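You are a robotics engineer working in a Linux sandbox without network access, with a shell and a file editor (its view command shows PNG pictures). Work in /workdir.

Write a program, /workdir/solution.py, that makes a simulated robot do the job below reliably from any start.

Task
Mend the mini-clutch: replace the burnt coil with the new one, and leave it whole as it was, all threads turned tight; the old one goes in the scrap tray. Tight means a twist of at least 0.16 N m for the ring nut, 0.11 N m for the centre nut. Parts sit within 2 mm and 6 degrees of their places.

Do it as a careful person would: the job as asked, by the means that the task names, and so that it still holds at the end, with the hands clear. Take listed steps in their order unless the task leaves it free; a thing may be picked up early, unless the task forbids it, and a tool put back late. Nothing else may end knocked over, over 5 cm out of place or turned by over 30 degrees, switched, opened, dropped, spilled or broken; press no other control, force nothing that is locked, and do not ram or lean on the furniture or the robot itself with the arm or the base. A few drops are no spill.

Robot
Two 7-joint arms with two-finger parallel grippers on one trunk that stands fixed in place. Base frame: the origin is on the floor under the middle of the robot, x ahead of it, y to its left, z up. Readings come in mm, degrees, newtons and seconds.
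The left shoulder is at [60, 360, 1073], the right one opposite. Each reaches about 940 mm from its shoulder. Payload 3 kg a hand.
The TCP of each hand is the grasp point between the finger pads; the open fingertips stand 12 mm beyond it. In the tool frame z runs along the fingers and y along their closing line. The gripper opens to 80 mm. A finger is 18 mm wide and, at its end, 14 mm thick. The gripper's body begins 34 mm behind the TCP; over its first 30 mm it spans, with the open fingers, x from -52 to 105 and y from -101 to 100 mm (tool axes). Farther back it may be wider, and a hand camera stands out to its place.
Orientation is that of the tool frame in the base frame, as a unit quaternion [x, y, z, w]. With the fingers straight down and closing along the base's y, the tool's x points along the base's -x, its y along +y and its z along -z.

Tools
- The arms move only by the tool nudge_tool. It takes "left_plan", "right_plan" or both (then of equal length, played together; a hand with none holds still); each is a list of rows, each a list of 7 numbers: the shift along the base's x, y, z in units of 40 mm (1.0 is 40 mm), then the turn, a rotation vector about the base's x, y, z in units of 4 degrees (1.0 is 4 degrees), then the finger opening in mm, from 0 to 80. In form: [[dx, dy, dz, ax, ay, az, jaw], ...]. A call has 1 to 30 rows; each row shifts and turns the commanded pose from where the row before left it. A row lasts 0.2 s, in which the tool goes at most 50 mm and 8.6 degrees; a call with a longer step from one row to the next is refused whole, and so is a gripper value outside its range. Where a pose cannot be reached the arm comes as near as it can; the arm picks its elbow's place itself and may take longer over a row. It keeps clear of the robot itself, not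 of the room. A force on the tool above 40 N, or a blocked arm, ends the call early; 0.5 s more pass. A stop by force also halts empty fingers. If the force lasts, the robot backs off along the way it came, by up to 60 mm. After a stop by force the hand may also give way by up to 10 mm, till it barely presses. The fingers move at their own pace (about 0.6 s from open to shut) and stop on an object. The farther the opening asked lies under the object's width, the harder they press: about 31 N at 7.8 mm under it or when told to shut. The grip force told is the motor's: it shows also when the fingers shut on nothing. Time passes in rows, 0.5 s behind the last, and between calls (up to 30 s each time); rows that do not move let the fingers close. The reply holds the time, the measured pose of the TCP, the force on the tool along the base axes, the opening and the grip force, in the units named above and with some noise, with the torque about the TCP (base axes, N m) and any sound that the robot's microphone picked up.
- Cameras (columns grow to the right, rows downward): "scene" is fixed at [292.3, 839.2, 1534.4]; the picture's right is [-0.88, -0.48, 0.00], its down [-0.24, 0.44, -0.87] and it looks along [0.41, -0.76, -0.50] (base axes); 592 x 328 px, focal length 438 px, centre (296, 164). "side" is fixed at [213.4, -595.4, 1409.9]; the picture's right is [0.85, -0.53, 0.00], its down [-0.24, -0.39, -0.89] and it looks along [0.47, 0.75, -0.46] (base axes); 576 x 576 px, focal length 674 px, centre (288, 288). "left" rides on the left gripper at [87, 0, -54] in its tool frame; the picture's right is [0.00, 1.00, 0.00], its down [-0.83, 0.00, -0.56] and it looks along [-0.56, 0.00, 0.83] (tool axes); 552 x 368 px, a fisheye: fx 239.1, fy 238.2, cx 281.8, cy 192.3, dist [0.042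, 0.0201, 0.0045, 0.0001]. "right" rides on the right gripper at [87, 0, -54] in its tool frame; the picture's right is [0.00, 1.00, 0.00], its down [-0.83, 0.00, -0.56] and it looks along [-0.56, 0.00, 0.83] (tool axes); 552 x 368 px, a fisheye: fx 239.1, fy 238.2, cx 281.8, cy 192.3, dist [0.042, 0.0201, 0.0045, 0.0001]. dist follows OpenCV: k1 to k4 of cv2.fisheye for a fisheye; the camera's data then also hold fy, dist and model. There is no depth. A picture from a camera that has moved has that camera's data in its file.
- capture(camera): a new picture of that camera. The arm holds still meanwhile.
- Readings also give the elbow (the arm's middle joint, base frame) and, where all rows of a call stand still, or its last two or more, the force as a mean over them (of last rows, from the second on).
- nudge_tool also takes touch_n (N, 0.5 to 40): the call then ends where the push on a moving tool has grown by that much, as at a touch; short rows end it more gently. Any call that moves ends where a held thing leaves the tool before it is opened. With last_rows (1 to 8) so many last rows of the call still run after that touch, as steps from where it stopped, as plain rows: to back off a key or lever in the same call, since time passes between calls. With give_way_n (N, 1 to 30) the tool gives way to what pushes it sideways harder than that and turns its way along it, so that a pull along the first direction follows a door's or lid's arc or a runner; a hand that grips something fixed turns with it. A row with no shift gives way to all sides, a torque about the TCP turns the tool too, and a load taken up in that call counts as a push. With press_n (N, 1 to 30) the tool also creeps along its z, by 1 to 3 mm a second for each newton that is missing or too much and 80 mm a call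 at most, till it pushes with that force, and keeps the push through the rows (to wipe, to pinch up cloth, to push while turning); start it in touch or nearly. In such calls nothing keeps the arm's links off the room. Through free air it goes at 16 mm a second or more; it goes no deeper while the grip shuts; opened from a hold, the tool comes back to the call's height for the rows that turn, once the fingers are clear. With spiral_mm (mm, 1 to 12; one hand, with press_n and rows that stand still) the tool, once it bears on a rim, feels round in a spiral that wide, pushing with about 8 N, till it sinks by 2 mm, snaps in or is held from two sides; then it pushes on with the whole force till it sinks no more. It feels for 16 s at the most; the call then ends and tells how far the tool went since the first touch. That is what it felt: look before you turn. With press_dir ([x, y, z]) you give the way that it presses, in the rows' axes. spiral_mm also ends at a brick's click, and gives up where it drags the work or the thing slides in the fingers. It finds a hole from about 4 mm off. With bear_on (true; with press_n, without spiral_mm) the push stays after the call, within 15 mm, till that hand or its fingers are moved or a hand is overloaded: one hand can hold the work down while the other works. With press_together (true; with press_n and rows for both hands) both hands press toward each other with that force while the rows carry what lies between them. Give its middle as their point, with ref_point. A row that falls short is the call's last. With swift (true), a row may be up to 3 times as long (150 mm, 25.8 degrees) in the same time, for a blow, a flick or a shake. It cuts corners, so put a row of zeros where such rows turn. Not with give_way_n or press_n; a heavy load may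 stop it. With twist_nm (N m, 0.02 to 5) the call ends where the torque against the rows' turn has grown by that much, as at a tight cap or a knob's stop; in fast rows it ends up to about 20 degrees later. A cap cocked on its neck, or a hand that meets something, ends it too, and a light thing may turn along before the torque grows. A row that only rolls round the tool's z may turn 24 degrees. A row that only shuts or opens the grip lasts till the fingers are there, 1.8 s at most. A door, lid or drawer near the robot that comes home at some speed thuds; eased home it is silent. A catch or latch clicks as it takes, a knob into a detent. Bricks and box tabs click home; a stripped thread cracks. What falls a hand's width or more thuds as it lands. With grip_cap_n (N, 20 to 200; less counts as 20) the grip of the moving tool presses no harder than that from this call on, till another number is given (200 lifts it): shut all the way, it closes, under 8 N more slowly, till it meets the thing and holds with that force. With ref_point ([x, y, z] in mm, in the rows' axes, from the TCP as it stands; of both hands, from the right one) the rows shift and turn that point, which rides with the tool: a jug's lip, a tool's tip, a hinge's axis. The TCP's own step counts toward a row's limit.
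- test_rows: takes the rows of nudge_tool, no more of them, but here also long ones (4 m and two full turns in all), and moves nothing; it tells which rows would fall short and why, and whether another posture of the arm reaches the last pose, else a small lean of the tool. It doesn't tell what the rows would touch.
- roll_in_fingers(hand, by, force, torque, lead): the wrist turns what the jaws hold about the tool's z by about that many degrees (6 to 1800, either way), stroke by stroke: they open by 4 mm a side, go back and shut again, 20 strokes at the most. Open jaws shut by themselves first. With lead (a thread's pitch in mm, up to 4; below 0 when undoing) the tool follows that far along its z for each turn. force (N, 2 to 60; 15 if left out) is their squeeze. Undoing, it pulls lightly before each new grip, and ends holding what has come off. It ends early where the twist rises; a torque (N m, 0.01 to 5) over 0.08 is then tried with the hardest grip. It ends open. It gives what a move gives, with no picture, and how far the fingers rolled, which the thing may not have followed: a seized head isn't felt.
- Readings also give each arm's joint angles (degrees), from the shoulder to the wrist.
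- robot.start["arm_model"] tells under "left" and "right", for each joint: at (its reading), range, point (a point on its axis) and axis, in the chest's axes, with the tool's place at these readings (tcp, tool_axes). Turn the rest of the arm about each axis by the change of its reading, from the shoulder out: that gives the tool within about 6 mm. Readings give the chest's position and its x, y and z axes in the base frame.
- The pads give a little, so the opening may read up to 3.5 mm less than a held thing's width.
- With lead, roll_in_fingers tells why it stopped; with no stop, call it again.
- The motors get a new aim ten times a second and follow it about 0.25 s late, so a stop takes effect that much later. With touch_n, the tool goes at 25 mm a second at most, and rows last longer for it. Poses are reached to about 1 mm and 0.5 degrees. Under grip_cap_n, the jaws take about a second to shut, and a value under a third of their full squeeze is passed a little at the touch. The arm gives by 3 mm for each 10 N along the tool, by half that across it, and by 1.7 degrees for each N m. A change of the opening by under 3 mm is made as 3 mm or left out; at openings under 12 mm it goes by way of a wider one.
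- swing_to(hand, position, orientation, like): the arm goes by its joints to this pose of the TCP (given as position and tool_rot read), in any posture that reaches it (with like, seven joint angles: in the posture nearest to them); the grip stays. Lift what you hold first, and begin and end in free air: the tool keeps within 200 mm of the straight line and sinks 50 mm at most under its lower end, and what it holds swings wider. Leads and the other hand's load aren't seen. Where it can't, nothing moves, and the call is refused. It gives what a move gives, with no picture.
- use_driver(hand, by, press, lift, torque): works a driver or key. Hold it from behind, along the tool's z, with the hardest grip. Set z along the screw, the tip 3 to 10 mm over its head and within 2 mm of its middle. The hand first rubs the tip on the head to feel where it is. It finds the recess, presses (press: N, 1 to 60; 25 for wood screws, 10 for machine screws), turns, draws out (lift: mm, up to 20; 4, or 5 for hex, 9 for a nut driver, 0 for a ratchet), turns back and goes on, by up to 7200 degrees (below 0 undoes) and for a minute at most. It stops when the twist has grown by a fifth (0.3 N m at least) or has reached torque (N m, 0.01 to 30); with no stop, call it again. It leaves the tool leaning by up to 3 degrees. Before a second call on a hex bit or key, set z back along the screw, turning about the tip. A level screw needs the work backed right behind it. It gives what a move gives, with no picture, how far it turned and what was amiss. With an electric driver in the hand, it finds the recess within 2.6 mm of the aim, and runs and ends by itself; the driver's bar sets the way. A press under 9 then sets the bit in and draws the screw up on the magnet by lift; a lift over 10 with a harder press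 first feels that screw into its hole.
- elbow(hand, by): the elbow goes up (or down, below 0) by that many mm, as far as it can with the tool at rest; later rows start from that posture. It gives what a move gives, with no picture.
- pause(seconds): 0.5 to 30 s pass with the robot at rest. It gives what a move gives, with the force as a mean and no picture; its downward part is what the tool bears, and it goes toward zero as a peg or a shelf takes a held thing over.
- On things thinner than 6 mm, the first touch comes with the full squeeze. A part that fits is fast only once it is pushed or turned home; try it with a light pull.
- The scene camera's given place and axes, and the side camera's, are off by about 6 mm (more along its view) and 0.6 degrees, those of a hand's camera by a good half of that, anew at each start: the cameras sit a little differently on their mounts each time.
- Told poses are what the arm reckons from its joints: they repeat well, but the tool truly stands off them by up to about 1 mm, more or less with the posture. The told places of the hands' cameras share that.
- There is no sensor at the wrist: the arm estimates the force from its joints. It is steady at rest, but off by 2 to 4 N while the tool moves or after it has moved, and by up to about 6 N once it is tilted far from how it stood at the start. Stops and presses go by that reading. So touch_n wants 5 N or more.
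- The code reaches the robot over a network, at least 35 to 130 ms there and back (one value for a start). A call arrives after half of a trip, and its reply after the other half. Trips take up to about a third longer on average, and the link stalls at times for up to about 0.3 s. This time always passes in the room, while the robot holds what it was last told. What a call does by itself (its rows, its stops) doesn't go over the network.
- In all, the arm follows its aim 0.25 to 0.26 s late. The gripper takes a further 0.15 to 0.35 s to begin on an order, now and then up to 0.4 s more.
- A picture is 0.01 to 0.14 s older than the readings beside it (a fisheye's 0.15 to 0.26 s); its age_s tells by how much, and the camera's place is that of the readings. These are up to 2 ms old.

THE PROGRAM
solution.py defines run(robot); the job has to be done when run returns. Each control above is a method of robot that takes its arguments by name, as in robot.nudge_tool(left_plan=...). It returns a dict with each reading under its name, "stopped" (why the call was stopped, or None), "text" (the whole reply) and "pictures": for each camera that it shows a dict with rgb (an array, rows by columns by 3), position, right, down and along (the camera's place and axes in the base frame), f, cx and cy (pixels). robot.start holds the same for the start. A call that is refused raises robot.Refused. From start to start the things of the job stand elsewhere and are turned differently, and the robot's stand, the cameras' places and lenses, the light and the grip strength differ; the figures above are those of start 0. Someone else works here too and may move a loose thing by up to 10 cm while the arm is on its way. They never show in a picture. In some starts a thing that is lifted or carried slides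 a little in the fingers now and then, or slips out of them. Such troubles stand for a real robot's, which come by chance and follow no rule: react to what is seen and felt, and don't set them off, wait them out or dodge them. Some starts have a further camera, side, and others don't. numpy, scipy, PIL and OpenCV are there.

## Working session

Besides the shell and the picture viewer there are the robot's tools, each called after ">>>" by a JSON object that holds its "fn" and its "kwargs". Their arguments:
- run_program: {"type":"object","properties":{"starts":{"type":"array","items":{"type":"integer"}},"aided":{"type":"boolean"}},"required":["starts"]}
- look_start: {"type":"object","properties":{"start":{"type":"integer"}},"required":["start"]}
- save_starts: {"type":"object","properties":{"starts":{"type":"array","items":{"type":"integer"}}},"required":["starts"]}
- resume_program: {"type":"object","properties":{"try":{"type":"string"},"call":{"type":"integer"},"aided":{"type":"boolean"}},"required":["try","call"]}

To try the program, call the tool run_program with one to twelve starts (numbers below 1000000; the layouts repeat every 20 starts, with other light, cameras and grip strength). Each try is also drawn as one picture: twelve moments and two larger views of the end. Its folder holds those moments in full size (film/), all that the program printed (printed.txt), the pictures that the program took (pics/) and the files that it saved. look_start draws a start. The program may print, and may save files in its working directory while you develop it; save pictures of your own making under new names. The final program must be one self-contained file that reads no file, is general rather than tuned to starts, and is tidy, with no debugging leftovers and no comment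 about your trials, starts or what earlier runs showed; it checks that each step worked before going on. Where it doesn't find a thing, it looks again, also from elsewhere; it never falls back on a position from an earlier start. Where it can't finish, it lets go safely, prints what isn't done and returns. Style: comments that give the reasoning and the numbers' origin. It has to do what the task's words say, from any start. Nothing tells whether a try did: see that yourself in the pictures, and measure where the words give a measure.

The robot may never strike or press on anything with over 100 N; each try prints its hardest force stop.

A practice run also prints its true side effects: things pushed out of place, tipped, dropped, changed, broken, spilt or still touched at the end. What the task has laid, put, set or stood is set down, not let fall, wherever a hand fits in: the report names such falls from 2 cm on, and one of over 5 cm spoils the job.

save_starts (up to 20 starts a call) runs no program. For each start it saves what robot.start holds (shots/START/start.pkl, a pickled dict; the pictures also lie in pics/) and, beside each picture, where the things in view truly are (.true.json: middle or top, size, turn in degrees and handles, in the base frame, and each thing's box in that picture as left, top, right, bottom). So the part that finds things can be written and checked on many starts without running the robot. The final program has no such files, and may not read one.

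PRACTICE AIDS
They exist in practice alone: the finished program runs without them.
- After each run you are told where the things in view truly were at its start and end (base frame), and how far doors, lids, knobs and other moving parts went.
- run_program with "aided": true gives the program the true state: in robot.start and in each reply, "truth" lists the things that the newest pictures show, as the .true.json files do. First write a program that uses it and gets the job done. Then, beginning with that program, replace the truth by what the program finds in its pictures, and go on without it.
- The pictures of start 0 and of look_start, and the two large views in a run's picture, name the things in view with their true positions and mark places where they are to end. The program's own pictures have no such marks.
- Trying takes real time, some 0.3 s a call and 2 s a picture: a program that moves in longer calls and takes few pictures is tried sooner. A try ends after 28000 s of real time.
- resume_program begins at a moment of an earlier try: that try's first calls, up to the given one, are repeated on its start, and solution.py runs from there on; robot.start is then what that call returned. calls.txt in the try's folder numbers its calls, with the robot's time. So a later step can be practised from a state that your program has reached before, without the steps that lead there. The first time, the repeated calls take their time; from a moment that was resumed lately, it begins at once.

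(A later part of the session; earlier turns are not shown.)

```bash
cd /workdir && cat src/z_dev.py; echo ------; cat dev/tipx.py; echo ------; cat dev/drop.py; echo ------; cat dev/core.py; echo -----; cat dev/resume_tpl.py; echo ----; cat dev/ev.sh; ls runs | tail -50
```

```text
# ======== development hooks (not part of the final program)
import pickle as _pickle, sys as _sys, time as _time
np.set_printoptions(suppress=True, linewidth=200, precision=2)
_LOG = open("log.txt", "w")
_print = print
def print(*a, **k):
    if "file" not in k: _print("##", *a, file=_LOG, flush=True)
    _print(*a, **k)
def dbg(*a): _print("   >>", *a, file=_LOG, flush=True)
def _stack():
    f = _sys._getframe(2); names = []; part = ""
    while f:
        if f.f_code.co_filename == _stack.__code__.co_filename and f.f_code.co_name not in ("run", "go", "call", "wrapped", "look", "<lambda>", "<listcomp>", "carry"):
            names.append(f.f_code.co_name)
        p = f.f_locals.get("part") or f.f_locals.get("nut")
        if isinstance(p, Part) and not part: part = p.name.replace(" ", "").replace("'", "")
        f = f.f_back
    return names, part
class Logged:
    def __init__(s, robot):
        s.r = robot; s.start = robot.start; s.Refused = robot.Refused; s.n = 0; s.last = robot.start
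        _pickle.dump(robot.start, open("c000_start.pkl", "wb"))
    def __getattr__(s, name):
        def call(**kw):
            s.n += 1
            names, part = _stack()
            try: r = getattr(s.r, name)(**kw)
            except s.Refused as e:
                dbg("REFUSED", name, kw, e); raise
            if name == "capture":
                d = {**{k: v for k, v in s.last.items() if k not in ("pictures", "truth")}, **{k: v for k, v in r.items() if k != "pictures"}, "pic": r["pictures"][kw["camera"]], "camera": kw["camera"]}
                tag = "-".join(names[::-1]) + "_" + part
                _pickle.dump(d, open(f"c{s.n:03d}_{tag}.pkl", "wb"))
                _print(s.n, "capture", kw["camera"], tag, [(t["name"], t.get("centre"), t.get("yaw"), t.get("tilt")) for t in r.get("truth", []) if part and t["name"].replace(" ", "").endswith(part)], file=_LOG, flush=True)
                return r
            if name == "test_rows":
                _print(s.n, name, r["text"], file=_LOG, flush=True); return r
            s.last = r
            h = "right" if "right_plan" in kw or kw.get("hand") == "right" else "left"
            plan = np.array(kw.get(h + "_plan", [[0] * 7]))
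            e = (Rotation.from_quat(r[h + "_tool_rot"]) * DOWN.inv()).as_euler("ZYX", degrees=True)
            extra = [x for x in r["text"].split("\n") if not x.startswith(("stopped", "left_", "right_", "time", "chest", "left joints allow", "right joints allow"))]
            opt = {k: v for k, v in kw.items() if not k.endswith("_plan")}
            st = r["stopped"] or ""
            st = "TOUCH" if "changed by as much" in st else st[:150]
            _print(f"{s.n} t={r['time']} {'<'.join(names[:2])} {part} {h[0]} n={len(plan)} d={np.round(plan[:, :3].sum(0) * 40, 1)} jaw={plan[-1, 6]:.0f} {opt or ''} p={r[h + '_position']} ypr={np.round(e, 1)} F={r[h + '_force']} T={r[h + '_wrist_torque'][2]} w={r[h + '_grip_width']} g={r[h + '_grasp_force']} {st} {extra or ''}", file=_LOG, flush=True)
            return r
        return call
def _trace(owner, name, show):
    f = owner[name] if isinstance(owner, dict) else getattr(owner, name)
    def wrapped(*a, **k):
        r = f(*a, **k); dbg(name, *show(r, *a)); return r
    if isinstance(owner, dict): owner[name] = wrapped
    else: setattr(owner, name, wrapped)
_g = globals()
_trace(_g, "calibrate", lambda r, *a: (r, a[1], a[2]))
_trace(_g, "find_cap", lambda r, *a: (r,))
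_trace(_g, "find_tray", lambda r, *a: (r,))
_trace(_g, "base_heading", lambda r, *a: (r,))
_trace(_g, "plug_heading", lambda r, *a: (r,))
_trace(_g, "turn_between", lambda r, *a: (r,))
_trace(_g, "fit_edges", lambda r, *a: (r[0], round(float(r[1]), 2)))
_trace(_g, "find_part", lambda r, *a: (a[1].name, r))
_trace(Job, "best_yaw", lambda r, *a: (a[1].name, np.array(r)))
_trace(Job, "centre_on", lambda r, *a: (a[1].name, r))
_trace(Job, "top_of", lambda r, *a: (a[2].name, round(r, 2)))
_trace(Job, "park", lambda r, *a: (a[2].name, a[0].lying.get(a[2]), "bias", a[0].bias.get(a[2])))
_trace(Job, "grasp", lambda r, *a: (a[2].name, "ahead", round(a[1].ahead, 2), "w", a[1].width))
_trace(Job, "lower", lambda r, *a: (a[2].name, "above", round(a[1].pos[2] - a[2].grip - a[4], 2)))
_trace(Job, "tighten", lambda r, *a: (a[1].name, r, "idle", a[2]))
_Job_init = Job.__init__
def _init(self, robot):
    _Job_init(self, robot); globals()["JOB"] = self
Job.__init__ = _init
_carry = Job.carry
def _carry2(self, hand, part, put):
    dbg("CARRY", part.name)
    _pickle.dump({k: v for k, v in self.__dict__.items() if k not in ("robot", "left", "right", "lying", "facing", "raised", "bias", "bench")} | {"bench": self.bench.__dict__} | {k: {"fallen" if p is FALLEN else p.name: v for p, v in getattr(self, k).items()} for k in ("lying", "facing", "raised", "bias")} | {"hands": [(h.mount, h.axis, h.jaw) for h in (self.left, self.right)]}, open(f"state_{self.robot.n:03d}_{put.__name__}_{part.name.replace(' ', '')}.pk", "wb"))
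    return _carry(self, hand, part, put)
Job.carry = _carry2
_run = run
def run(robot):
    _run(Logged(robot))
------

def _true(job, part):
    for t in job.robot.last_truth:
        if t["name"] == part.name: return t
def _tipx(job, part):
    hand = job.left
    xy = job.lying[part]
    for k in range(4):
        def shot():
            hand.wait().go(); r = job.robot.capture(camera="left"); job.robot.last_truth = r.get("truth", [])
            return View(r["pictures"]["left"], hand.mount)
        job.travel(hand, xy, 0); v = shot()
        found = None
        mask = v.sample(v.paint["red" if part is CAP else "grey"], grid(xy, 45, 1, job.table + 6)) > 0.5
        if not mask.any(): dbg("TIP lost"); return
        xy = grid(xy, 45, 1, 0)[mask][:, :2].mean(0)
        t = _true(job, part)
        for yaw in (-100, 40):
            hand.to(xy + 70 * heading(yaw), job.table + 50, yaw, 15); v = shot()
            t = _true(job, part) or t
            hand.to(xy, job.table + part.height + TIP + 30, yaw, 0); v = shot()
            t = _true(job, part) or t
        dbg("TIP", part.name, k, xy, t and (t["centre"], t["tilt"], t["yaw"], t["size"]))
        if k == 3: return
        if t: xy = np.array(t["centre"][:2])
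        low, high = -27, 47
        z = job.table + tip_depth(low) + 1.5
        mid = part.radius if k % 2 else part.height / 2
        aim = xy + (z - job.table - mid) * math.tan(math.radians(low)) * heading(0)
        hand.to(aim, z + 35, 0, low, jaw=2 * part.radius + 14).go()
        hand.settle(aim, z + 25, 0, low)
        bore = hand.feel_down(aim, z, 7)
        hand.shut(30); w = hand.width
        hand.by(20, step=8).to(lean=high).go()
        hand.feel_down(aim, job.table + tip_depth(high) - 3, 6)
        dbg("TIP bore", bore, "w", w, hand.width, "z", hand.pos[2] - job.table)
        hand.sync().wait(jaw=2 * part.radius + 14).wait(2).by(50, step=15).to(lean=0).go()
        xy = aim
_park = Job.park
def _park2(self, hand, part):
    _park(self, hand, part)
    _tipx(self, part)
Job.park = _park2
_place = Job.place_for
Job.place_for = lambda self, part: self.axis + ([-120, 310] if part is CAP else [-100, 230])
_steps = Job.steps
Job.steps = lambda self: _steps(self)[:6]
------

_rng = None
def _drop(self, hand, part):
    global _rng
    if _rng is None: _rng = np.random.default_rng(int(self.robot.start["pictures"]["left"]["rgb"].astype(int).sum()))
    goal = self.tray if part is BURNT else self.place_for(part)
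    u = (goal - self.axis) / np.linalg.norm(goal - self.axis)
    inward = _rng.random() < 0.5 and part is not BURNT
    off = _rng.uniform(10, 120)
    here = hand.aim[:2].copy()
    hand.to(z=self.table + 215 + part.grip)
    lead = 45   # the jaws' latency against the arm's
    if inward:
        hand.to(here + u * 200).wait(2).go()
        hand.to(here + u * (off + lead), step=33); hand.jaw = min(80, part.width + 14); hand.to(here + u * max(off - 35, 0), step=33)
    else:
        hand.wait().go()
        if off > lead: hand.to(here + u * (off - lead), step=33)
        else: hand.wait(jaw=min(80, part.width + 14)) if off < lead - 20 else None
        hand.jaw = min(80, part.width + 14); hand.to(here + u * (off + 35), step=33)
    hand.held = None
    hand.wait(8).run()
    name = part.name if part is not PULLEY else "six-rib pulley"
    seen = None
    def grab():
        nonlocal seen
        hand.wait().run()
        for t in self.robot.capture(camera=hand.side).get("truth", []):
            if t["name"] == name: seen = t
    y0 = part.yaw if part.lean else 0
    for dx, dy, yaw in ((0, 150, y0), (0, 0, -90 if not part.lean else y0), (-30, -130, y0)):
        if part.lean and dy > 0: continue
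        self.travel(hand, self.axis + [dx, dy], yaw, part.lean).to(z=self.table + 300); grab()
    if seen is None:
        for t in self.robot.r.capture(camera="scene").get("truth", []):
            if t["name"] == name: seen = t
    if seen is not None:
        c = np.array(seen["centre"])
        if c[2] > 800 and np.linalg.norm(c[:2] - self.axis) < 400 and c[0] < 800:
            self.travel(hand, c[:2], y0, part.lean); grab()
            if np.linalg.norm(c[:2] - self.axis) > 170: hand.to(z=self.table + 120); grab()
        c = np.array(seen["centre"])
        dbg("DROP", part.name, "in" if inward else "out", round(off), "->", (c - [*self.axis, self.table]).round().tolist(), "tilt", seen["tilt"], "yaw", seen["yaw"])
    else: dbg("DROP", part.name, "in" if inward else "out", round(off), "-> unseen")
Job.park = _drop; Job.scrap = _drop
Job.take_off = lambda self, part: self.carry(self.left, part, self.park)
_steps = Job.steps
Job.steps = lambda self: _steps(self)[:14]
Job.let_go = lambda self, hand: None
_p = print
def print(*a, **k): _print("##", *a, file=_LOG, flush=True)
------
import sys,glob,pickle,time,os; sys.path.insert(0,'/workdir/dev')
DEBUG=False
for f in sorted(glob.glob('/workdir/src/[a-f]_*.py')): exec(open(f).read())
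from view import save
np.set_printoptions(suppress=True,precision=2,linewidth=200)
def pk(run,tag,k=-1):
    fs=sorted(glob.glob(f'{run}/c???_{tag}.pkl'))
    return pickle.load(open(fs[k],'rb')) if fs else None
def truth(d,name):
    for t in d['truth']:
        if t['name']==name: return t
def cal(run,side,force=False):
    f=f'{run}/mount_{side}.npy'
    if os.path.exists(f) and not force: return np.load(f)
    ds=[pickle.load(open(f,'rb')) for f in sorted(glob.glob(f'{run}/c*_cal?_{side}.pkl'))]
    p=ds[1]['pic']; spot=np.array(p['position'][:2])+[87,0]
    m=calibrate([View(d['pic'],np.zeros(6)) for d in ds],spot,843.)
    np.save(f,m); return m
RUNS=['/workdir/runs/024_start3']+sorted(glob.glob('/workdir/runs/025_*'))
def crop(v,t,size,n=330,pts=None,col=(0,255,0)):
    t=np.array(t,float); d=t-v.eye; D=np.linalg.norm(d); d/=D
    u=v.axes[:,0]-d*(v.axes[:,0]@d); u/=np.linalg.norm(u); w=np.cross(d,u)
    a=(np.arange(n)+.5)*size/n-size/2
    m=v.project(t+a[None,:,None]*u+a[:,None,None]*w).astype(np.float32)
    im=np.clip(cv2.remap(v.rgb,m,None,cv2.INTER_CUBIC),0,255).astype(np.uint8)
    if pts is not None:
        q=np.asarray(pts,float).reshape(-1,3)-v.eye; k=D/(q@d)
        for p in np.stack([(q@u)*k,(q@w)*k],-1)*n/size+n/2-.5:
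            x,y=int(round(p[0])),int(round(p[1]))
            if 0<=x<n-1 and 0<=y<n-1: im[y:y+2,x:x+2]=col
    return im
def vw(run,tag,k=-1):
    d=pk(run,tag,k)
    if d is None: return None,None
    return View(d['pic'],cal(run,d['camera'])),d
def tcentre(t):
    c=np.array(t['centre'],float)
    if 'coil' in t['name']: c[:2]+=15*heading(t['yaw']+90)
    return c
NAMES=['dust cap','centre nut','clutch plate','gap shim','ring nut','six-rib pulley','new coil']
def tcp_of(d):
    p=d['pic']; A=np.array([p['right'],p['down'],p['along']]).T
    T=np.array([[0,1,0],[-.83,0,-.56],[-.56,0,.83]]).T
    return np.array(p['position'])-A@np.linalg.inv(T)@[87,0,-54]
import re
def mount(run,side):
    ls=[l for l in open(run+'/log.txt') if '>> calibrate [' in l]
    return np.array(re.findall(r'-?\d+\.?\d*',ls[side=='right'].split(']')[0]),float)[:6]
def view_n(run,n):
    d=pickle.load(open(glob.glob(f'{run}/c{n:03d}_*.pkl')[0],'rb')); return View(d['pic'],mount(run,d['camera'])),d
-----

def restore(robot, path):
    r = Logged(robot); job = Job(r); st = _pickle.load(open(path, "rb"))
    parts = {p.name: p for p in (*STACK, BURNT, COIL, PEG)} | {"fallen": FALLEN}
    for k, v in st.items():
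        if k in ("lying", "facing", "raised", "bias"): setattr(job, k, {parts[n]: x for n, x in v.items()})
        elif k == "bench":
            job.bench = Bench(np.zeros(2), 0); job.bench.__dict__.update(v)
        elif k == "hands":
            for h, (m, a, j) in zip((job.left, job.right), v): h.mount, h.axis, h.jaw = m, a, j
        else: setattr(job, k, v)
    return job
def play(job, first, last=None):
    steps = job.steps(); names = [n for n, _ in steps]
    for name, step in steps[names.index(first):names.index(last) + 1 if last else None]:
        try: step()
        except (Trouble, job.robot.Refused) as t:
            print("Stopped:", name, t); job.let_go(job.left); job.let_go(job.right); return
    print("done")
def truths(job, *names, cams=("left", "scene")):
    out = {}
    for c in cams:
        for t in job.robot.r.capture(camera=c).get("truth", []):
            if any(n in t["name"] for n in names): out[t["name"]] = (t["centre"], t.get("yaw"), t.get("tilt"))
    print("TRUTH", out)
----
#!/bin/bash
# events of runs
for r in "$@"; do echo "== $r: $(grep -h '>> top_of' $r/log.txt | awk '{printf "%s ", $NF}') | lower $(grep -h '>> lower' $r/log.txt | awk '{printf "%s ", $NF}')"
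grep -B1 -A4 '^## .*\(again\|Stopped\)' $r/log.txt | grep -v '>>\|^--\|trace<' | sed -e 's/ypr=.*w=/w=/' -e 's/; the commanded.*//' -e 's/_carry2.//' | cut -c1-190; done
027_start35
027_start39
028_start39
029_start39
030_start39
031_start39
032_start39
033_start39
034_start39
035_start21
035_start24
035_start27
035_start33
035_start35
035_start39
035_start42
035_start46
036_start50
036_start51
036_start52
036_start53
037_start0
037_start12
037_start17
037_start18
037_start21
037_start24
037_start3
037_start33
037_start42
037_start46
038_start54
038_start55
038_start56
038_start57
038_start58
038_start59
038_start60
038_start61
038_start62
038_start63
038_start64
038_start65
039_start54
039_start60
040_start0
040_start12
040_start17
040_start18
040_start3
```

```bash
cd /workdir && dev/ev.sh runs/035_* runs/036_* runs/038_* 2>&1 | cut -c1-200 | grep '^==\|^##' ; ls runs/038_start57; cat runs/038_start57/report.txt 2>/dev/null | head -50
```

```text
== runs/035_start21: -0.7 -0.5 -0.3 0.1 -0.1 0.0 0.0  | lower -1.0 -1.1 -0.8 -0.8 0.2 -0.2 0.3 -0.1 0.5 -0.6 0.2 0.3 -0.2 -0.4 
## The clutch is whole again with the new coil, and the burnt one is in the tray.
== runs/035_start24: -0.47 -0.7 -0.9 -0.2 -0.8 -0.5 -0.5  | lower 0.7 -0.7 -1.0 0.0 0.1 -0.2 0.1 -0.7 -0.1 0.0 0.2 0.2 -0.8 -0.6 
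## The clutch is whole again with the new coil, and the burnt one is in the tray.
== runs/035_start27: -0.26 -0.4 -0.4 0.2 -0.3 0.1 -0.2  | lower 0.4 0.1 -0.8 -0.4 0.4 -0.1 -0.5 -0.3 2.9 1.0 1.2 -0.0 -0.2 0.1 
## the ring nut slipped out of the fingers; trying again
## the clutch plate slipped out of the fingers; trying again
## The clutch is whole again with the new coil, and the burnt one is in the tray.
== runs/035_start33: -1.24 -0.4 -0.3 0.1 -0.4 0.0 -0.2  | lower -0.3 -0.3 -1.1 -0.3 -0.5 -0.6 0.2 -0.0 1.0 1.0 0.3 -0.6 0.1 0.7 
## The clutch is whole again with the new coil, and the burnt one is in the tray.
== runs/035_start35: -0.81 -0.4 -0.6 0.1 -0.4  | lower 0.6 1.3 2.3 -0.6 0.2 -0.6 1.0 4.1 0.0 -0.8 0.2 
## the dust cap slipped out of the fingers; trying again
## the clutch plate slipped out of the fingers; trying again
## the clutch plate has been moved; trying again
## the clutch plate has been moved; trying again
## the clutch plate has been moved; trying again
## the clutch plate has been moved; trying again
## the clutch plate has been moved; trying again
## Stopped: six tries with the clutch plate have failed.
## Not done: fit the clutch plate; fit the centre nut; fit the dust cap; clear the left hand.
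== runs/035_start39: -0.29 -0.3 -0.4 0.2 -0.3 -0.3 -0.3  | lower 0.1 -0.6 -0.9 0.4 1.3 0.3 0.9 -0.4 1.0 0.2 0.3 1.2 0.0 -0.5 
## the ring nut slipped out of the fingers; trying again
## the pulley slipped out of the fingers; trying again
## the clutch plate slipped out of the fingers; trying again
## The clutch is whole again with the new coil, and the burnt one is in the tray.
== runs/035_start42: 0.1 -0.6 -0.7 -0.3 -0.8 -0.2 -0.4  | lower 0.6 -0.4 -0.3 -0.7 -0.2 -0.1 0.0 -0.2 0.7 -0.2 0.5 1.0 0.3 0.3 
## The clutch is whole again with the new coil, and the burnt one is in the tray.
== runs/035_start46: 0.01 -0.5 -0.3 0.0 -0.4 -0.2 -0.3  | lower -0.5 -0.3 -1.1 0.3 -0.3 0.2 -0.5 -0.6 0.6 0.4 1.0 0.5 0.7 0.5 
## The clutch is whole again with the new coil, and the burnt one is in the tray.
== runs/036_start50: 0.84 -0.7 -0.47 -0.6 0.0 -0.3 -0.2 -0.2  | lower 0.0 -0.1 -0.8 -1.0 -0.2 0.9 0.8 0.5 -0.4 -0.2 0.1 0.3 0.7 0.4 
## the clutch plate slipped out of the fingers; trying again
## The clutch is whole again with the new coil, and the burnt one is in the tray.
== runs/036_start51: -0.31 -0.7 0.33 -0.9 -0.1 -0.6 -0.2 -0.6  | lower 0.0 0.1 -0.5 0.4 0.4 -0.2 -0.4 2.5 3.7 0.3 -0.1 0.2 -0.2 0.1 
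## the new coil slipped out of the fingers; trying again
## the new coil has been moved; trying again
## the pulley slipped out of the fingers; trying again
## The clutch is whole again with the new coil, and the burnt one is in the tray.
== runs/036_start52: 0.05 -0.4 0.03 -0.5 0.1 -0.6 0.1 -0.2  | lower 0.1 -0.6 -0.6 -1.0 0.6 -0.1 0.2 -0.2 -0.4 0.0 0.7 -0.1 0.2 0.0 
## The clutch is whole again with the new coil, and the burnt one is in the tray.
== runs/036_start53: -0.91 -0.5 -0.37 -0.6 -0.1 -0.6 -0.1 -0.5  | lower -0.2 -0.8 -0.6 -0.8 -0.7 -0.1 0.0 0.0 -0.3 1.1 0.9 0.4 0.4 -0.3 
## The clutch is whole again with the new coil, and the burnt one is in the tray.
== runs/038_start54: -0.07 -0.7 0.43 -0.6 0.0 -0.5 -0.1 -0.3  | lower -0.9 -0.8 1.0 0.2 -0.5 -0.1 0.1 -0.1 -0.6 -0.4 1.0 -0.8 0.1 -0.6 
## The clutch is whole again with the new coil, and the burnt one is in the tray.
== runs/038_start55: -0.16 -0.5 0.13 -0.6 0.1 -0.4 -0.1 -0.2  | lower -1.0 -0.6 -1.0 -1.0 -0.9 -0.2 0.1 -0.5 0.1 -0.1 0.1 1.0 -0.2 -0.1 
## the clutch plate slipped out of the fingers; trying again
## The clutch is whole again with the new coil, and the burnt one is in the tray.
== runs/038_start56: -0.72 -0.3 0.33 -0.3 0.2 -0.2 0.1 -0.1  | lower -0.3 0.1 -0.4 -0.3 -0.2 0.2 -0.1 0.3 -0.3 0.2 1.3 -0.1 -0.2 -0.9 
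## the dust cap slipped out of the fingers; trying again
## The clutch is whole again with the new coil, and the burnt one is in the tray.
== runs/038_start57: -0.31 -0.3 0.03 -0.5 -0.0 -0.4 -0.2  | lower -0.7 -0.8 -0.6 -1.5 -0.0 0.2 -0.5 0.2 -0.2 2.3 -0.1 0.2 -0.2 -0.5 
## the clutch plate slipped out of the fingers; trying again
## the clutch plate slipped out of the fingers; trying again
## the clutch plate has been moved; trying again
## the dust cap slipped out of the fingers; trying again
## the dust cap does not go down; trying again
## the dust cap does not go down; trying again
## the dust cap does not go down; trying again
## the dust cap does not go down; trying again
## the dust cap does not go down; trying again
## Stopped: six tries with the dust cap have failed.
== runs/038_start58: 0.74 -0.5 -0.07 -0.7 -0.3 -0.7 -0.5 -0.7  | lower -0.9 -0.5 0.4 -0.4 0.5 -0.3 -0.4 -0.1 2.9 0.3 0.4 -0.1 0.1 0.1 
## the pulley slipped out of the fingers; trying again
## the left arm was stopped on its way; trying again
## the pulley slipped out of the fingers; trying again
## the pulley slipped out of the fingers; trying again
## The clutch is whole again with the new coil, and the burnt one is in the tray.
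== runs/038_start59: 0.07 -0.4 -0.37 -0.3 0.0 -0.4 -0.1 -0.2  | lower 0.2 -0.4 0.6 -1.2 -1.1 0.6 -0.1 -0.1 0.0 0.2 0.1 -0.4 0.2 -0.5 
## The clutch is whole again with the new coil, and the burnt one is in the tray.
== runs/038_start60: -0.39 -0.7 1.33 -0.6 -0.1 -0.6 -0.2 -0.3  | lower 0.1 -0.4 -0.9 -0.6 0.3 0.0 0.8 0.0 0.2 -0.1 0.4 0.5 0.7 -0.4 
## The clutch is whole again with the new coil, and the burnt one is in the tray.
== runs/038_start61: 0.11 -0.3  | lower -0.1 -0.5 -0.6 
## the gap shim slipped out of the fingers; trying again
## something is in the way above the gap shim; trying again
## something is in the way above the gap shim; trying again
## something is in the way above the gap shim; trying again
## something is in the way above the gap shim; trying again
## something is in the way above the gap shim; trying again
## Stopped: six tries with the gap shim have failed.
## Not done: take off the gap shim; take off the ring nut; take off the pulley; clear the left hand; find the scrap tray; find the new coil; put the burnt coil in the scrap tray; fit the new
== runs/038_start62: 1.23 -0.8 -0.17 -0.8 -0.3 -0.6 -0.3 -0.6  | lower 0.1 0.1 -0.8 -0.9 0.1 -0.9 -0.3 -0.2 0.4 0.4 0.5 -0.7 0.0 0.0 
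## The clutch is whole again with the new coil, and the burnt one is in the tray.
== runs/038_start63: 0.04 -0.7 -0.07 -0.7 -0.0 -0.6 -0.2 -0.1  | lower -0.2 0.3 -0.2 -0.5 -0.9 -0.0 -0.1 0.5 0.8 -0.1 0.2 1.2 0.0 0.1 
## the centre nut slipped out of the fingers; trying again
## The clutch is whole again with the new coil, and the burnt one is in the tray.
== runs/038_start64: -1.2 -0.7 -0.37 -0.6 0.1 -0.6 -0.1 -0.3  | lower -0.1 -0.7 -0.0 -0.1 0.3 -0.1 0.7 0.3 -0.0 0.1 0.4 0.1 -0.2 -0.6 
## The clutch is whole again with the new coil, and the burnt one is in the tray.
== runs/038_start65: -0.87 -0.3  | lower -0.9 -0.8 0.0 -0.1 -1.0 
## the pulley slipped out of the fingers; trying again
## the left arm was stopped on its way; trying again
## the left arm was stopped on its way; trying again
## the left arm was stopped on its way; trying again
## the left arm was stopped on its way; trying again
## the left arm was stopped on its way; trying again
## Stopped: six tries with the pulley have failed.
## Not done: take off the pulley; clear the left hand; find the scrap tray; find the new coil; put the burnt coil in the scrap tray; fit the new coil; clear the right hand; fit the pulley; f
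c000_start.pkl
c002_calibrate_.pkl
c004_calibrate_.pkl
c006_calibrate_.pkl
c008_calibrate_.pkl
c010_calibrate_.pkl
c012_calibrate_.pkl
c014_calibrate_.pkl
c016_calibrate_.pkl
c018_calibrate_.pkl
c020_calibrate_.pkl
c022_calibrate_.pkl
c024_calibrate_.pkl
c026_calibrate_.pkl
c028_calibrate_.pkl
c031_measure_.pkl
c033_measure_.pkl
c048_find_peg-look_around_.pkl
c058_take_off_dustcap.pkl
c077_take_off-_carry2-park-look_closely_dustcap.pkl
c079_take_off_centrenut.pkl
c118_take_off-_carry2-park-look_closely_centrenut.pkl
c120_take_off_clutchplate.pkl
c1250_let_go-_carry2-park-look_closely_dustcap.pkl
c132_take_off-_carry2-trace-search-look_around_clutchplate.pkl
c135_take_off-_carry2-pick_from_table-look_closely_clutchplate.pkl
c137_take_off-_carry2-pick_from_table-look_closely_clutchplate.pkl
c148_take_off-_carry2-trace-search-look_around_clutchplate.pkl
c151_take_off-_carry2-pick_from_table-look_closely_clutchplate.pkl
c153_take_off-_carry2-pick_from_table-search-look_around_clutchplate.pkl
c156_take_off-_carry2-pick_from_table-look_closely_clutchplate.pkl
c158_take_off-_carry2-pick_from_table-look_closely_clutchplate.pkl
c176_take_off-_carry2-park-look_closely_clutchplate.pkl
c197_take_off-_carry2-park-look_closely_gapshim.pkl
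c199_take_off_ringnut.pkl
c240_take_off-_carry2-park-look_closely_ringnut.pkl
c242_take_off_pulley.pkl
c257_take_off-_carry2-park-look_closely_pulley.pkl
c260_find_tray-look_around_.pkl
c262_find_coil-search-look_around_newcoil.pkl
c264_find_coil_.pkl
c279__carry2-scrap-find_tray-look_around_burntcoil.pkl
c282__carry2-pick_from_table-look_closely_newcoil.pkl
c284__carry2-pick_from_table-look_closely_newcoil.pkl
c305__carry2-pick_from_table-look_closely_pulley.pkl
c307__carry2-pick_from_table-look_closely_pulley.pkl
c328__carry2-pick_from_table-look_closely_ringnut.pkl
c330__carry2-pick_from_table-look_closely_ringnut.pkl
c382__carry2-pick_from_table-look_closely_gapshim.pkl
c384__carry2-pick_from_table-look_closely_gapshim.pkl
c408__carry2-pick_from_table-look_closely_clutchplate.pkl
c410__carry2-pick_from_table-look_closely_clutchplate.pkl
c431__carry2-pick_from_table-look_closely_centrenut.pkl
c433__carry2-pick_from_table-look_closely_centrenut.pkl
c479__carry2-pick_from_table-look_closely_dustcap.pkl
c481__carry2-pick_from_table-look_closely_dustcap.pkl
c493__carry2-trace-search-look_around_dustcap.pkl
c496__carry2-pick_from_table-look_closely_dustcap.pkl
c498__carry2-pick_from_table-look_closely_dustcap.pkl
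calls.txt
film
film.png
log.txt
pics
printed.txt
solution.py
state_058_wrapped_dustcap.pk
state_079_wrapped_centrenut.pk
state_120_wrapped_clutchplate.pk
state_1240_wrapped_dustcap.pk
state_176_wrapped_gapshim.pk
state_199_wrapped_ringnut.pk
state_242_wrapped_pulley.pk
state_264_scrap_burntcoil.pk
state_279_fit_newcoil.pk
state_302_fit_pulley.pk
state_325_fit_ringnut.pk
state_379_fit_gapshim.pk
state_405_fit_clutchplate.pk
state_428_fit_centrenut.pk
state_476_fit_dustcap.pk
```

```bash
cd /workdir && grep -n -A32 'pulley slipped' runs/038_start65/log.txt | cut -c1-260 | head -50; echo; grep -n 'F=\[[^]]*\]' runs/038_start55/log.txt | grep -i 'force' | cut -c1-330; grep -B6 -A3 -i 'above 40\|force on\|overload' runs/038_start55/log.txt | cut -c1-250 | head -30
```

```text
261:## the pulley slipped out of the fingers; trying again
262-217 t=456.5 trace<_carry2 pulley l n=4 d=[0. 0. 0.] jaw=65  p=[719.2, 89.3, 1054.9] ypr=[ 0.2 -0.1  0.1] F=[0.0, -0.9, -0.5] T=-0.02 w=64.4 g=0.0  
263-218 t=458.4 look_around<search pulley l n=6 d=[ 0.   0.  47.8] jaw=65  p=[719.7, 89.6, 1102.5] ypr=[ 0.2 -0.1  0.1] F=[-0.1, -0.8, -0.4] T=0.06 w=64.4 g=0.1  
264-219 capture left take_off-_carry2-trace-search-look_around_pulley [('six-rib pulley', [720.0, 90.0, 992.0], -90.0, 0)]
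265-   >> find_part pulley None
266-220 t=460.4 look_around<search pulley l n=6 d=[ 0. 90.  0.] jaw=65  p=[719.1, 179.5, 1102.8] ypr=[ 0.1 -0.1 -0. ] F=[0.0, -1.1, 0.3] T=0.02 w=64.4 g=0.0  
267-221 capture left take_off-_carry2-trace-search-look_around_pulley [('six-rib pulley', [720.0, 90.0, 992.0], -90.0, 0)]
268-   >> fit_edges [874.45 172.4 ] 0.11
269-   >> find_part pulley None
270-222 t=462.6 look_around<search pulley l n=7 d=[-70. -90.   0.] jaw=65  p=[648.9, 89.0, 1102.5] ypr=[ 0.1 -0.1 -0. ] F=[0.1, 0.7, 0.6] T=0.12 w=64.4 g=0.0  
271-223 capture left take_off-_carry2-trace-search-look_around_pulley [('six-rib pulley', [720.0, 90.0, 992.0], -90.0, 0)]
272-   >> fit_edges [774.2 -60.9] 0.51
273-   >> find_part pulley [774.2 -60.9]
274-   >> best_yaw pulley [-15.    25.31]
275-224 t=465.2 pick_from_table<_carry2 pulley l n=9 d=[ 125.  -150.3    0. ] jaw=65  p=[731.5, -10.6, 1101.6] ypr=[-9.9  0.   0.2] F=[0.8, -0.8, 0.7] T=0.01 w=64.4 g=0.0  ['left hand out of reach, approached as far as the arm can: row 6 (row 6: the arm is str
276-225 t=467.1 look_closely<pick_from_table pulley l n=7 d=[   0.     0.  -186.7] jaw=65  p=[732.3, -14.5, 975.8] ypr=[-10.1  -0.3   0.7] F=[0.2, -2.3, 1.5] T=-0.1 w=64.4 g=0.1 stopped in row 6 (left hand): the force on the tool passed its limit at 40 N (the 
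277-## the left arm was stopped on its way; trying again
278-   >> best_yaw pulley [-15.    25.31]
279-226 t=469.2 pick_from_table<_carry2 pulley l n=9 d=[ 41.9 -46.4 126.7] jaw=65  p=[732.1, -14.0, 1102.9] ypr=[-10.1  -0.4  -0.4] F=[0.4, -0.5, 0.5] T=0.08 w=64.4 g=0.0  ['left hand out of reach, approached as far as the arm can: row 6 (row 6: the arm is str
280-227 t=471.2 look_closely<pick_from_table pulley l n=7 d=[   0.     0.  -186.7] jaw=65  p=[734.8, -14.3, 969.4] ypr=[-10.1  -1.1   2.9] F=[-0.1, -1.2, 1.5] T=0.08 w=64.4 g=0.0 stopped in row 7 (left hand): the force on the tool passed its limit at 48 N (the
281-## the left arm was stopped on its way; trying again
282-   >> best_yaw pulley [-15.    25.31]
283-228 t=473.4 pick_from_table<_carry2 pulley l n=9 d=[ 39.4 -46.6 133.1] jaw=65  p=[736.2, -15.6, 1103.0] ypr=[-10.1  -1.4  -1.3] F=[0.1, 0.0, 1.0] T=-0.02 w=64.4 g=0.1  ['left hand out of reach, approached as far as the arm can: row 6 (row 6: the arm is str
284-229 t=475.4 look_closely<pick_from_table pulley l n=7 d=[   0.     0.  -186.7] jaw=65  p=[735.9, -16.3, 974.9] ypr=[-10.1  -1.2  -0.9] F=[0.4, -0.2, 3.0] T=0.0 w=64.4 g=0.0 stopped in row 6 (left hand): the force on the tool passed its limit at 43 N (the r
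285-## the left arm was stopped on its way; trying again
286-   >> best_yaw pulley [-15.    25.31]
287-230 t=477.6 pick_from_table<_carry2 pulley l n=9 d=[ 38.3 -44.6 127.6] jaw=65  p=[735.4, -15.2, 1099.5] ypr=[-10.1  -1.   -0.1] F=[0.0, -0.6, 0.9] T=0.17 w=64.4 g=0.1  ['left hand out of reach, approached as far as the arm can: row 5 (row 5: the arm is str
288-231 t=479.6 look_closely<pick_from_table pulley l n=7 d=[   0.     0.  -186.7] jaw=65  p=[735.4, -15.3, 973.2] ypr=[-10.1  -1.    0.3] F=[-0.8, -1.5, 2.3] T=0.11 w=64.4 g=0.0 stopped in row 6 (left hand): the force on the tool passed its limit at 48 N (the
289-## the left arm was stopped on its way; trying again
290-   >> best_yaw pulley [-15.    25.31]
291-232 t=481.8 pick_from_table<_carry2 pulley l n=9 d=[ 38.8 -45.6 129.3] jaw=65  p=[734.6, -14.7, 1101.5] ypr=[-10.1  -1.2  -0. ] F=[0.5, -1.1, 0.1] T=0.16 w=64.4 g=0.0  ['left hand out of reach, approached as far as the arm can: row 6 (row 6: the arm is str
292-233 t=483.7 look_closely<pick_from_table pulley l n=7 d=[   0.     0.  -186.7] jaw=65  p=[735.1, -15.2, 973.4] ypr=[-10.1  -1.    0.2] F=[-0.6, -0.2, 2.2] T=0.07 w=64.4 g=0.1 stopped in row 6 (left hand): the force on the tool passed its limit at 45 N (the
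293-## the left arm was stopped on its way; trying again

532:414 t=799.3 feel_down<top_of clutchplate l n=5 d=[ 0.3 -0.4 -6.3] jaw=42 {'touch_n': 6} p=[720.1, 40.1, 1038.8] ypr=[-0.  -0.2  0.2] F=[1.7, -0.2, 0.8] T=0.02 w=41.8 g=0.2 stopped in row 3 (left hand): the force on the tool passed its limit at 40 N (the readings are from after the stop); the commanded pose is now the mea ['s
409 t=790.7 feel_down<lower clutchplate l n=18 d=[ -0.1   0.6 -53.2] jaw=0 {'touch_n': 9} p=[720.0, 39.7, 1025.4] ypr=[-0.1 -0.1 -0.2] F=[2.1, -1.5, -2.0] T=0.11 w=57.8 g=39.4 TOUCH 
410 t=792.3 feel_down<lower clutchplate l n=4 d=[-0.1  0.4 -6.8] jaw=0 {'touch_n': 9} p=[720.4, 39.7, 1025.6] ypr=[-0.1  0.2  0.1] F=[1.5, -1.5, -2.2] T=-0.01 w=57.8 g=39.4 TOUCH 
   >> lower clutch plate above 1.0
411 t=793.5 release<fit clutchplate l n=1 d=[0. 0. 0.] jaw=72  p=[720.4, 39.7, 1025.7] ypr=[-0.1  0.1  0.1] F=[1.4, -1.3, -0.3] T=-0.03 w=71.8 g=0.1  
412 t=796.0 top_of<fit clutchplate l n=6 d=[-0.7  0.4 23.3] jaw=42  p=[720.1, 40.7, 1048.6] ypr=[-0.1 -0.2 -0.3] F=[1.9, -0.1, -1.4] T=0.1 w=41.8 g=0.1  
413 t=798.1 feel_down<top_of clutchplate l n=8 d=[  0.   0. -16.] jaw=42 {'touch_n': 6} p=[719.4, 40.5, 1039.2] ypr=[-0.1 -0.1 -0.2] F=[1.9, 0.0, 0.8] T=0.19 w=41.8 g=0.0 TOUCH 
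414 t=799.3 feel_down<top_of clutchplate l n=5 d=[ 0.3 -0.4 -6.3] jaw=42 {'touch_n': 6} p=[720.1, 40.1, 1038.8] ypr=[-0.  -0.2  0.2] F=[1.7, -0.2, 0.8] T=0.02 w=41.8 g=0.2 stopped in row 3 (left hand): the force on the tool passed its limit at 40 N (
415 t=802.7 press<top_of clutchplate l n=14 d=[0. 0. 0.] jaw=42 {'press_n': 8} p=[720.2, 40.2, 1038.8] ypr=[-0.1 -0.3  0.1] F=[0.6, 0.5, 8.4] T=0.02 w=41.8 g=0.1  ['stops so far: 1, the hardest at 40 N']
416 t=804.3 press<top_of clutchplate l n=5 d=[ 0.   0.  17.6] jaw=42  p=[719.4, 39.8, 1051.6] ypr=[-0.  -0.2  0.2] F=[1.8, -0.2, -1.7] T=0.03 w=41.8 g=0.2  ['stops so far: 1, the hardest at 40 N']
   >> top_of clutch plate -0.1
```

```bash
cd /workdir && grep -h 'DROP' runs/037_*/log.txt | sed 's/   >> DROP //' | sort | awk '{print}' | cut -c1-100; echo; grep -H 'capture.*trace-search' runs/0[23]*/log.txt | sed -e 's/capture [a-z]* .*trace-search-look_around_//' -e 's/.log.txt//' | cut -c1-120 | awk -F: '{print}' | sort -u -k1,1 | head -50
```

```text
burnt coil out 103 -> [-211.0, -52.0, 12.0] tilt 180 yaw 17.0
burnt coil out 112 -> unseen
burnt coil out 23 -> unseen
burnt coil out 27 -> unseen
burnt coil out 40 -> [-18.0, -7.0, 175.0] tilt 31 yaw -76.0
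burnt coil out 77 -> unseen
burnt coil out 95 -> [26.0, -227.0, -810.0] tilt 90 yaw 41.0
centre nut in 102 -> [-112.0, -61.0, 6.0] tilt 104 yaw -177.0
centre nut in 55 -> [-585.0, -229.0, -787.0] tilt 96 yaw -58.0
centre nut in 90 -> unseen
centre nut out 105 -> unseen
centre nut out 34 -> [-190.0, 182.0, 7.0] tilt 104 yaw -146.0
centre nut out 49 -> unseen
centre nut out 72 -> [-94.0, 23.0, 6.0] tilt 104 yaw -131.0
centre nut out 82 -> [-39.0, 68.0, 12.0] tilt 0 yaw 145.0
centre nut out 93 -> [-50.0, 85.0, 16.0] tilt 0 yaw 145.0
clutch plate in 115 -> unseen
clutch plate in 16 -> unseen
clutch plate in 67 -> [-308.0, 214.0, -828.0] tilt 180 yaw 121.0
clutch plate in 68 -> [-74.0, 349.0, 12.0] tilt 0 yaw -101.0
clutch plate in 83 -> [-34.0, 284.0, 13.0] tilt 180 yaw 77.0
clutch plate in 88 -> [-295.0, 576.0, -828.0] tilt 0 yaw -98.0
clutch plate in 93 -> [101.0, 1218.0, -827.0] tilt 180 yaw 17.0
clutch plate in 94 -> unseen
clutch plate out 94 -> [-32.0, 281.0, 12.0] tilt 180 yaw 70.0
dust cap in 120 -> [-51.0, 110.0, 8.0] tilt 180 yaw 26.0
dust cap in 14 -> [207.0, 254.0, -827.0] tilt 90 yaw -52.0
dust cap in 38 -> [45.0, 115.0, 8.0] tilt 180 yaw -104.0
dust cap in 78 -> [-1232.0, 1201.0, -832.0] tilt 180 yaw -138.0
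dust cap out 102 -> unseen
dust cap out 110 -> [-25.0, 1086.0, -831.0] tilt 180 yaw -49.0
dust cap out 116 -> [97.0, 322.0, 8.0] tilt 0 yaw 23.0
dust cap out 24 -> [0.0, -0.0, 197.0] tilt 0 yaw -90.0
dust cap out 37 -> [-103.0, 278.0, 8.0] tilt 0 yaw -70.0
dust cap out 59 -> [-54.0, 156.0, 9.0] tilt 0 yaw 14.0
gap shim in 23 -> [-139.0, 110.0, 1.0] tilt 180 yaw 76.0
gap shim in 36 -> [-41.0, 21.0, 161.0] tilt 0 yaw -90.0
gap shim in 87 -> [-76.0, 38.0, 5.0] tilt 14 yaw -92.0
gap shim in 98 -> unseen
gap shim out 105 -> [-83.0, 45.0, 0.0] tilt 0 yaw -89.0
gap shim out 22 -> [-0.0, -1.0, 180.0] tilt 0 yaw -90.0
gap shim out 87 -> [-100.0, 52.0, 3.0] tilt 10 yaw -78.0
gap shim out 95 -> [-76.0, 48.0, 4.0] tilt 14 yaw -90.0
pulley in 102 -> unseen
pulley in 25 -> [31.0, 222.0, 15.0] tilt 180 yaw 60.0
pulley in 67 -> unseen
pulley in 69 -> unseen
pulley out 112 -> [-9.0, 208.0, 17.0] tilt 1 yaw -7.0
pulley out 37 -> [-2.0, 26.0, 175.0] tilt 47 yaw -95.0
pulley out 56 -> unseen
pulley out 57 -> [20.0, 293.0, 30.0] tilt 18 yaw -112.0
ring nut in 114 -> [-49.0, 130.0, 5.0] tilt 0 yaw 136.0
ring nut in 41 -> unseen
ring nut in 44 -> [-62.0, 133.0, 5.0] tilt 0 yaw 101.0
ring nut in 77 -> [-47.0, 82.0, 13.0] tilt 180 yaw -77.0
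ring nut out 113 -> [-55.0, 195.0, 4.0] tilt 0 yaw -4.0
ring nut out 22 -> [0.0, -0.0, 181.0] tilt 0 yaw 152.0
ring nut out 28 -> [-53.0, 71.0, 28.0] tilt 90 yaw 161.0
ring nut out 48 -> unseen

runs/035_start27:301 ringnut [('ring nut', [691.0, 344.0, 845.0], 68.0, 0)]
runs/035_start27:393 clutchplate [('clutch plate', [587.0, 439.0, 853.0], -90.0, 0)]
runs/035_start35:397 clutchplate []
runs/035_start35:399 clutchplate []
runs/035_start35:401 clutchplate []
runs/035_start35:403 clutchplate []
runs/035_start35:71 dustcap [('dust cap', [577.0, 194.0, 853.0], -102.0, 90)]
runs/035_start39:196 ringnut [('ring nut', [720.0, 90.0, 1022.0], 151.0, 0)]
runs/035_start39:198 ringnut [('ring nut', [720.0, 90.0, 1022.0], 151.0, 0)]
runs/035_start39:200 ringnut [('ring nut', [720.0, 90.0, 1022.0], 151.0, 0)]
runs/035_start39:202 ringnut [('ring nut', [720.0, 90.0, 1022.0], 151.0, 0)]
runs/035_start39:204 ringnut [('ring nut', [720.0, 90.0, 1022.0], 151.0, 0)]
runs/035_start39:233 pulley [('six-rib pulley', [720.0, 90.0, 992.0], -90.0, 0)]
runs/035_start39:235 pulley [('six-rib pulley', [720.0, 90.0, 992.0], -90.0, 0)]
runs/035_start39:237 pulley [('six-rib pulley', [720.0, 90.0, 992.0], -90.0, 0)]
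runs/035_start39:239 pulley [('six-rib pulley', [720.0, 90.0, 992.0], -90.0, 0)]
runs/035_start39:241 pulley [('six-rib pulley', [720.0, 90.0, 992.0], -90.0, 0)]
runs/035_start39:419 clutchplate [('clutch plate', [590.0, 381.0, 853.0], -90.0, 0)]
runs/036_start50:390 clutchplate [('clutch plate', [704.0, 233.0, 853.0], -88.0, 0)]
runs/036_start51:254 newcoil [('new coil', [779.0, -170.0, 852.0], -81.0, 0)]
runs/036_start51:303 pulley [('six-rib pulley', [732.0, 197.0, 856.0], -90.0, 0)]
runs/037_start33:213 pulley [('six-rib pulley', [720.0, 90.0, 992.0], -90.0, 0)]
runs/037_start33:215 pulley [('six-rib pulley', [720.0, 90.0, 992.0], -90.0, 0)]
runs/037_start33:217 pulley [('six-rib pulley', [720.0, 90.0, 992.0], -90.0, 0)]
runs/037_start33:219 pulley [('six-rib pulley', [720.0, 90.0, 992.0], -90.0, 0)]
runs/037_start33:221 pulley [('six-rib pulley', [720.0, 90.0, 992.0], -90.0, 0)]
runs/037_start33:229 pulley [('six-rib pulley', [720.0, 90.0, 992.0], -92.0, 0)]
runs/037_start33:231 pulley [('six-rib pulley', [720.0, 90.0, 992.0], -92.0, 0)]
runs/037_start33:233 pulley [('six-rib pulley', [720.0, 90.0, 992.0], -92.0, 0)]
runs/037_start33:235 pulley [('six-rib pulley', [720.0, 90.0, 992.0], -92.0, 0)]
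runs/037_start33:237 pulley [('six-rib pulley', [720.0, 90.0, 992.0], -92.0, 0)]
runs/038_start55:138 clutchplate [('clutch plate', [693.0, 247.0, 853.0], -90.0, 0)]
runs/038_start56:458 dustcap [('dust cap', [615.0, 323.0, 849.0], -79.0, 0)]
runs/038_start57:132 clutchplate [('clutch plate', [689.0, 272.0, 853.0], -94.0, 0)]
runs/038_start57:148 clutchplate [('clutch plate', [678.0, 396.0, 853.0], -79.0, 0)]
runs/038_start57:493 dustcap []
runs/038_start58:208 pulley [('six-rib pulley', [720.0, 190.0, 992.0], -89.0, 0)]
runs/038_start58:210 pulley [('six-rib pulley', [720.0, 190.0, 992.0], -89.0, 0)]
runs/038_start58:212 pulley [('six-rib pulley', [720.0, 190.0, 992.0], -89.0, 0)]
runs/038_start58:228 pulley [('six-rib pulley', [732.0, 356.0, 856.0], -83.0, 0)]
runs/038_start58:315 pulley [('six-rib pulley', [723.0, 346.0, 856.0], -106.0, 0)]
runs/038_start61:156 gapshim [('gap shim', [599.0, 124.0, 844.0], -98.0, 9)]
runs/038_start63:115 centrenut [('centre nut', [580.0, 320.0, 845.0], 120.0, 0)]
runs/038_start65:219 pulley [('six-rib pulley', [720.0, 90.0, 992.0], -90.0, 0)]
runs/038_start65:221 pulley [('six-rib pulley', [720.0, 90.0, 992.0], -90.0, 0)]
runs/038_start65:223 pulley [('six-rib pulley', [720.0, 90.0, 992.0], -90.0, 0)]
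```

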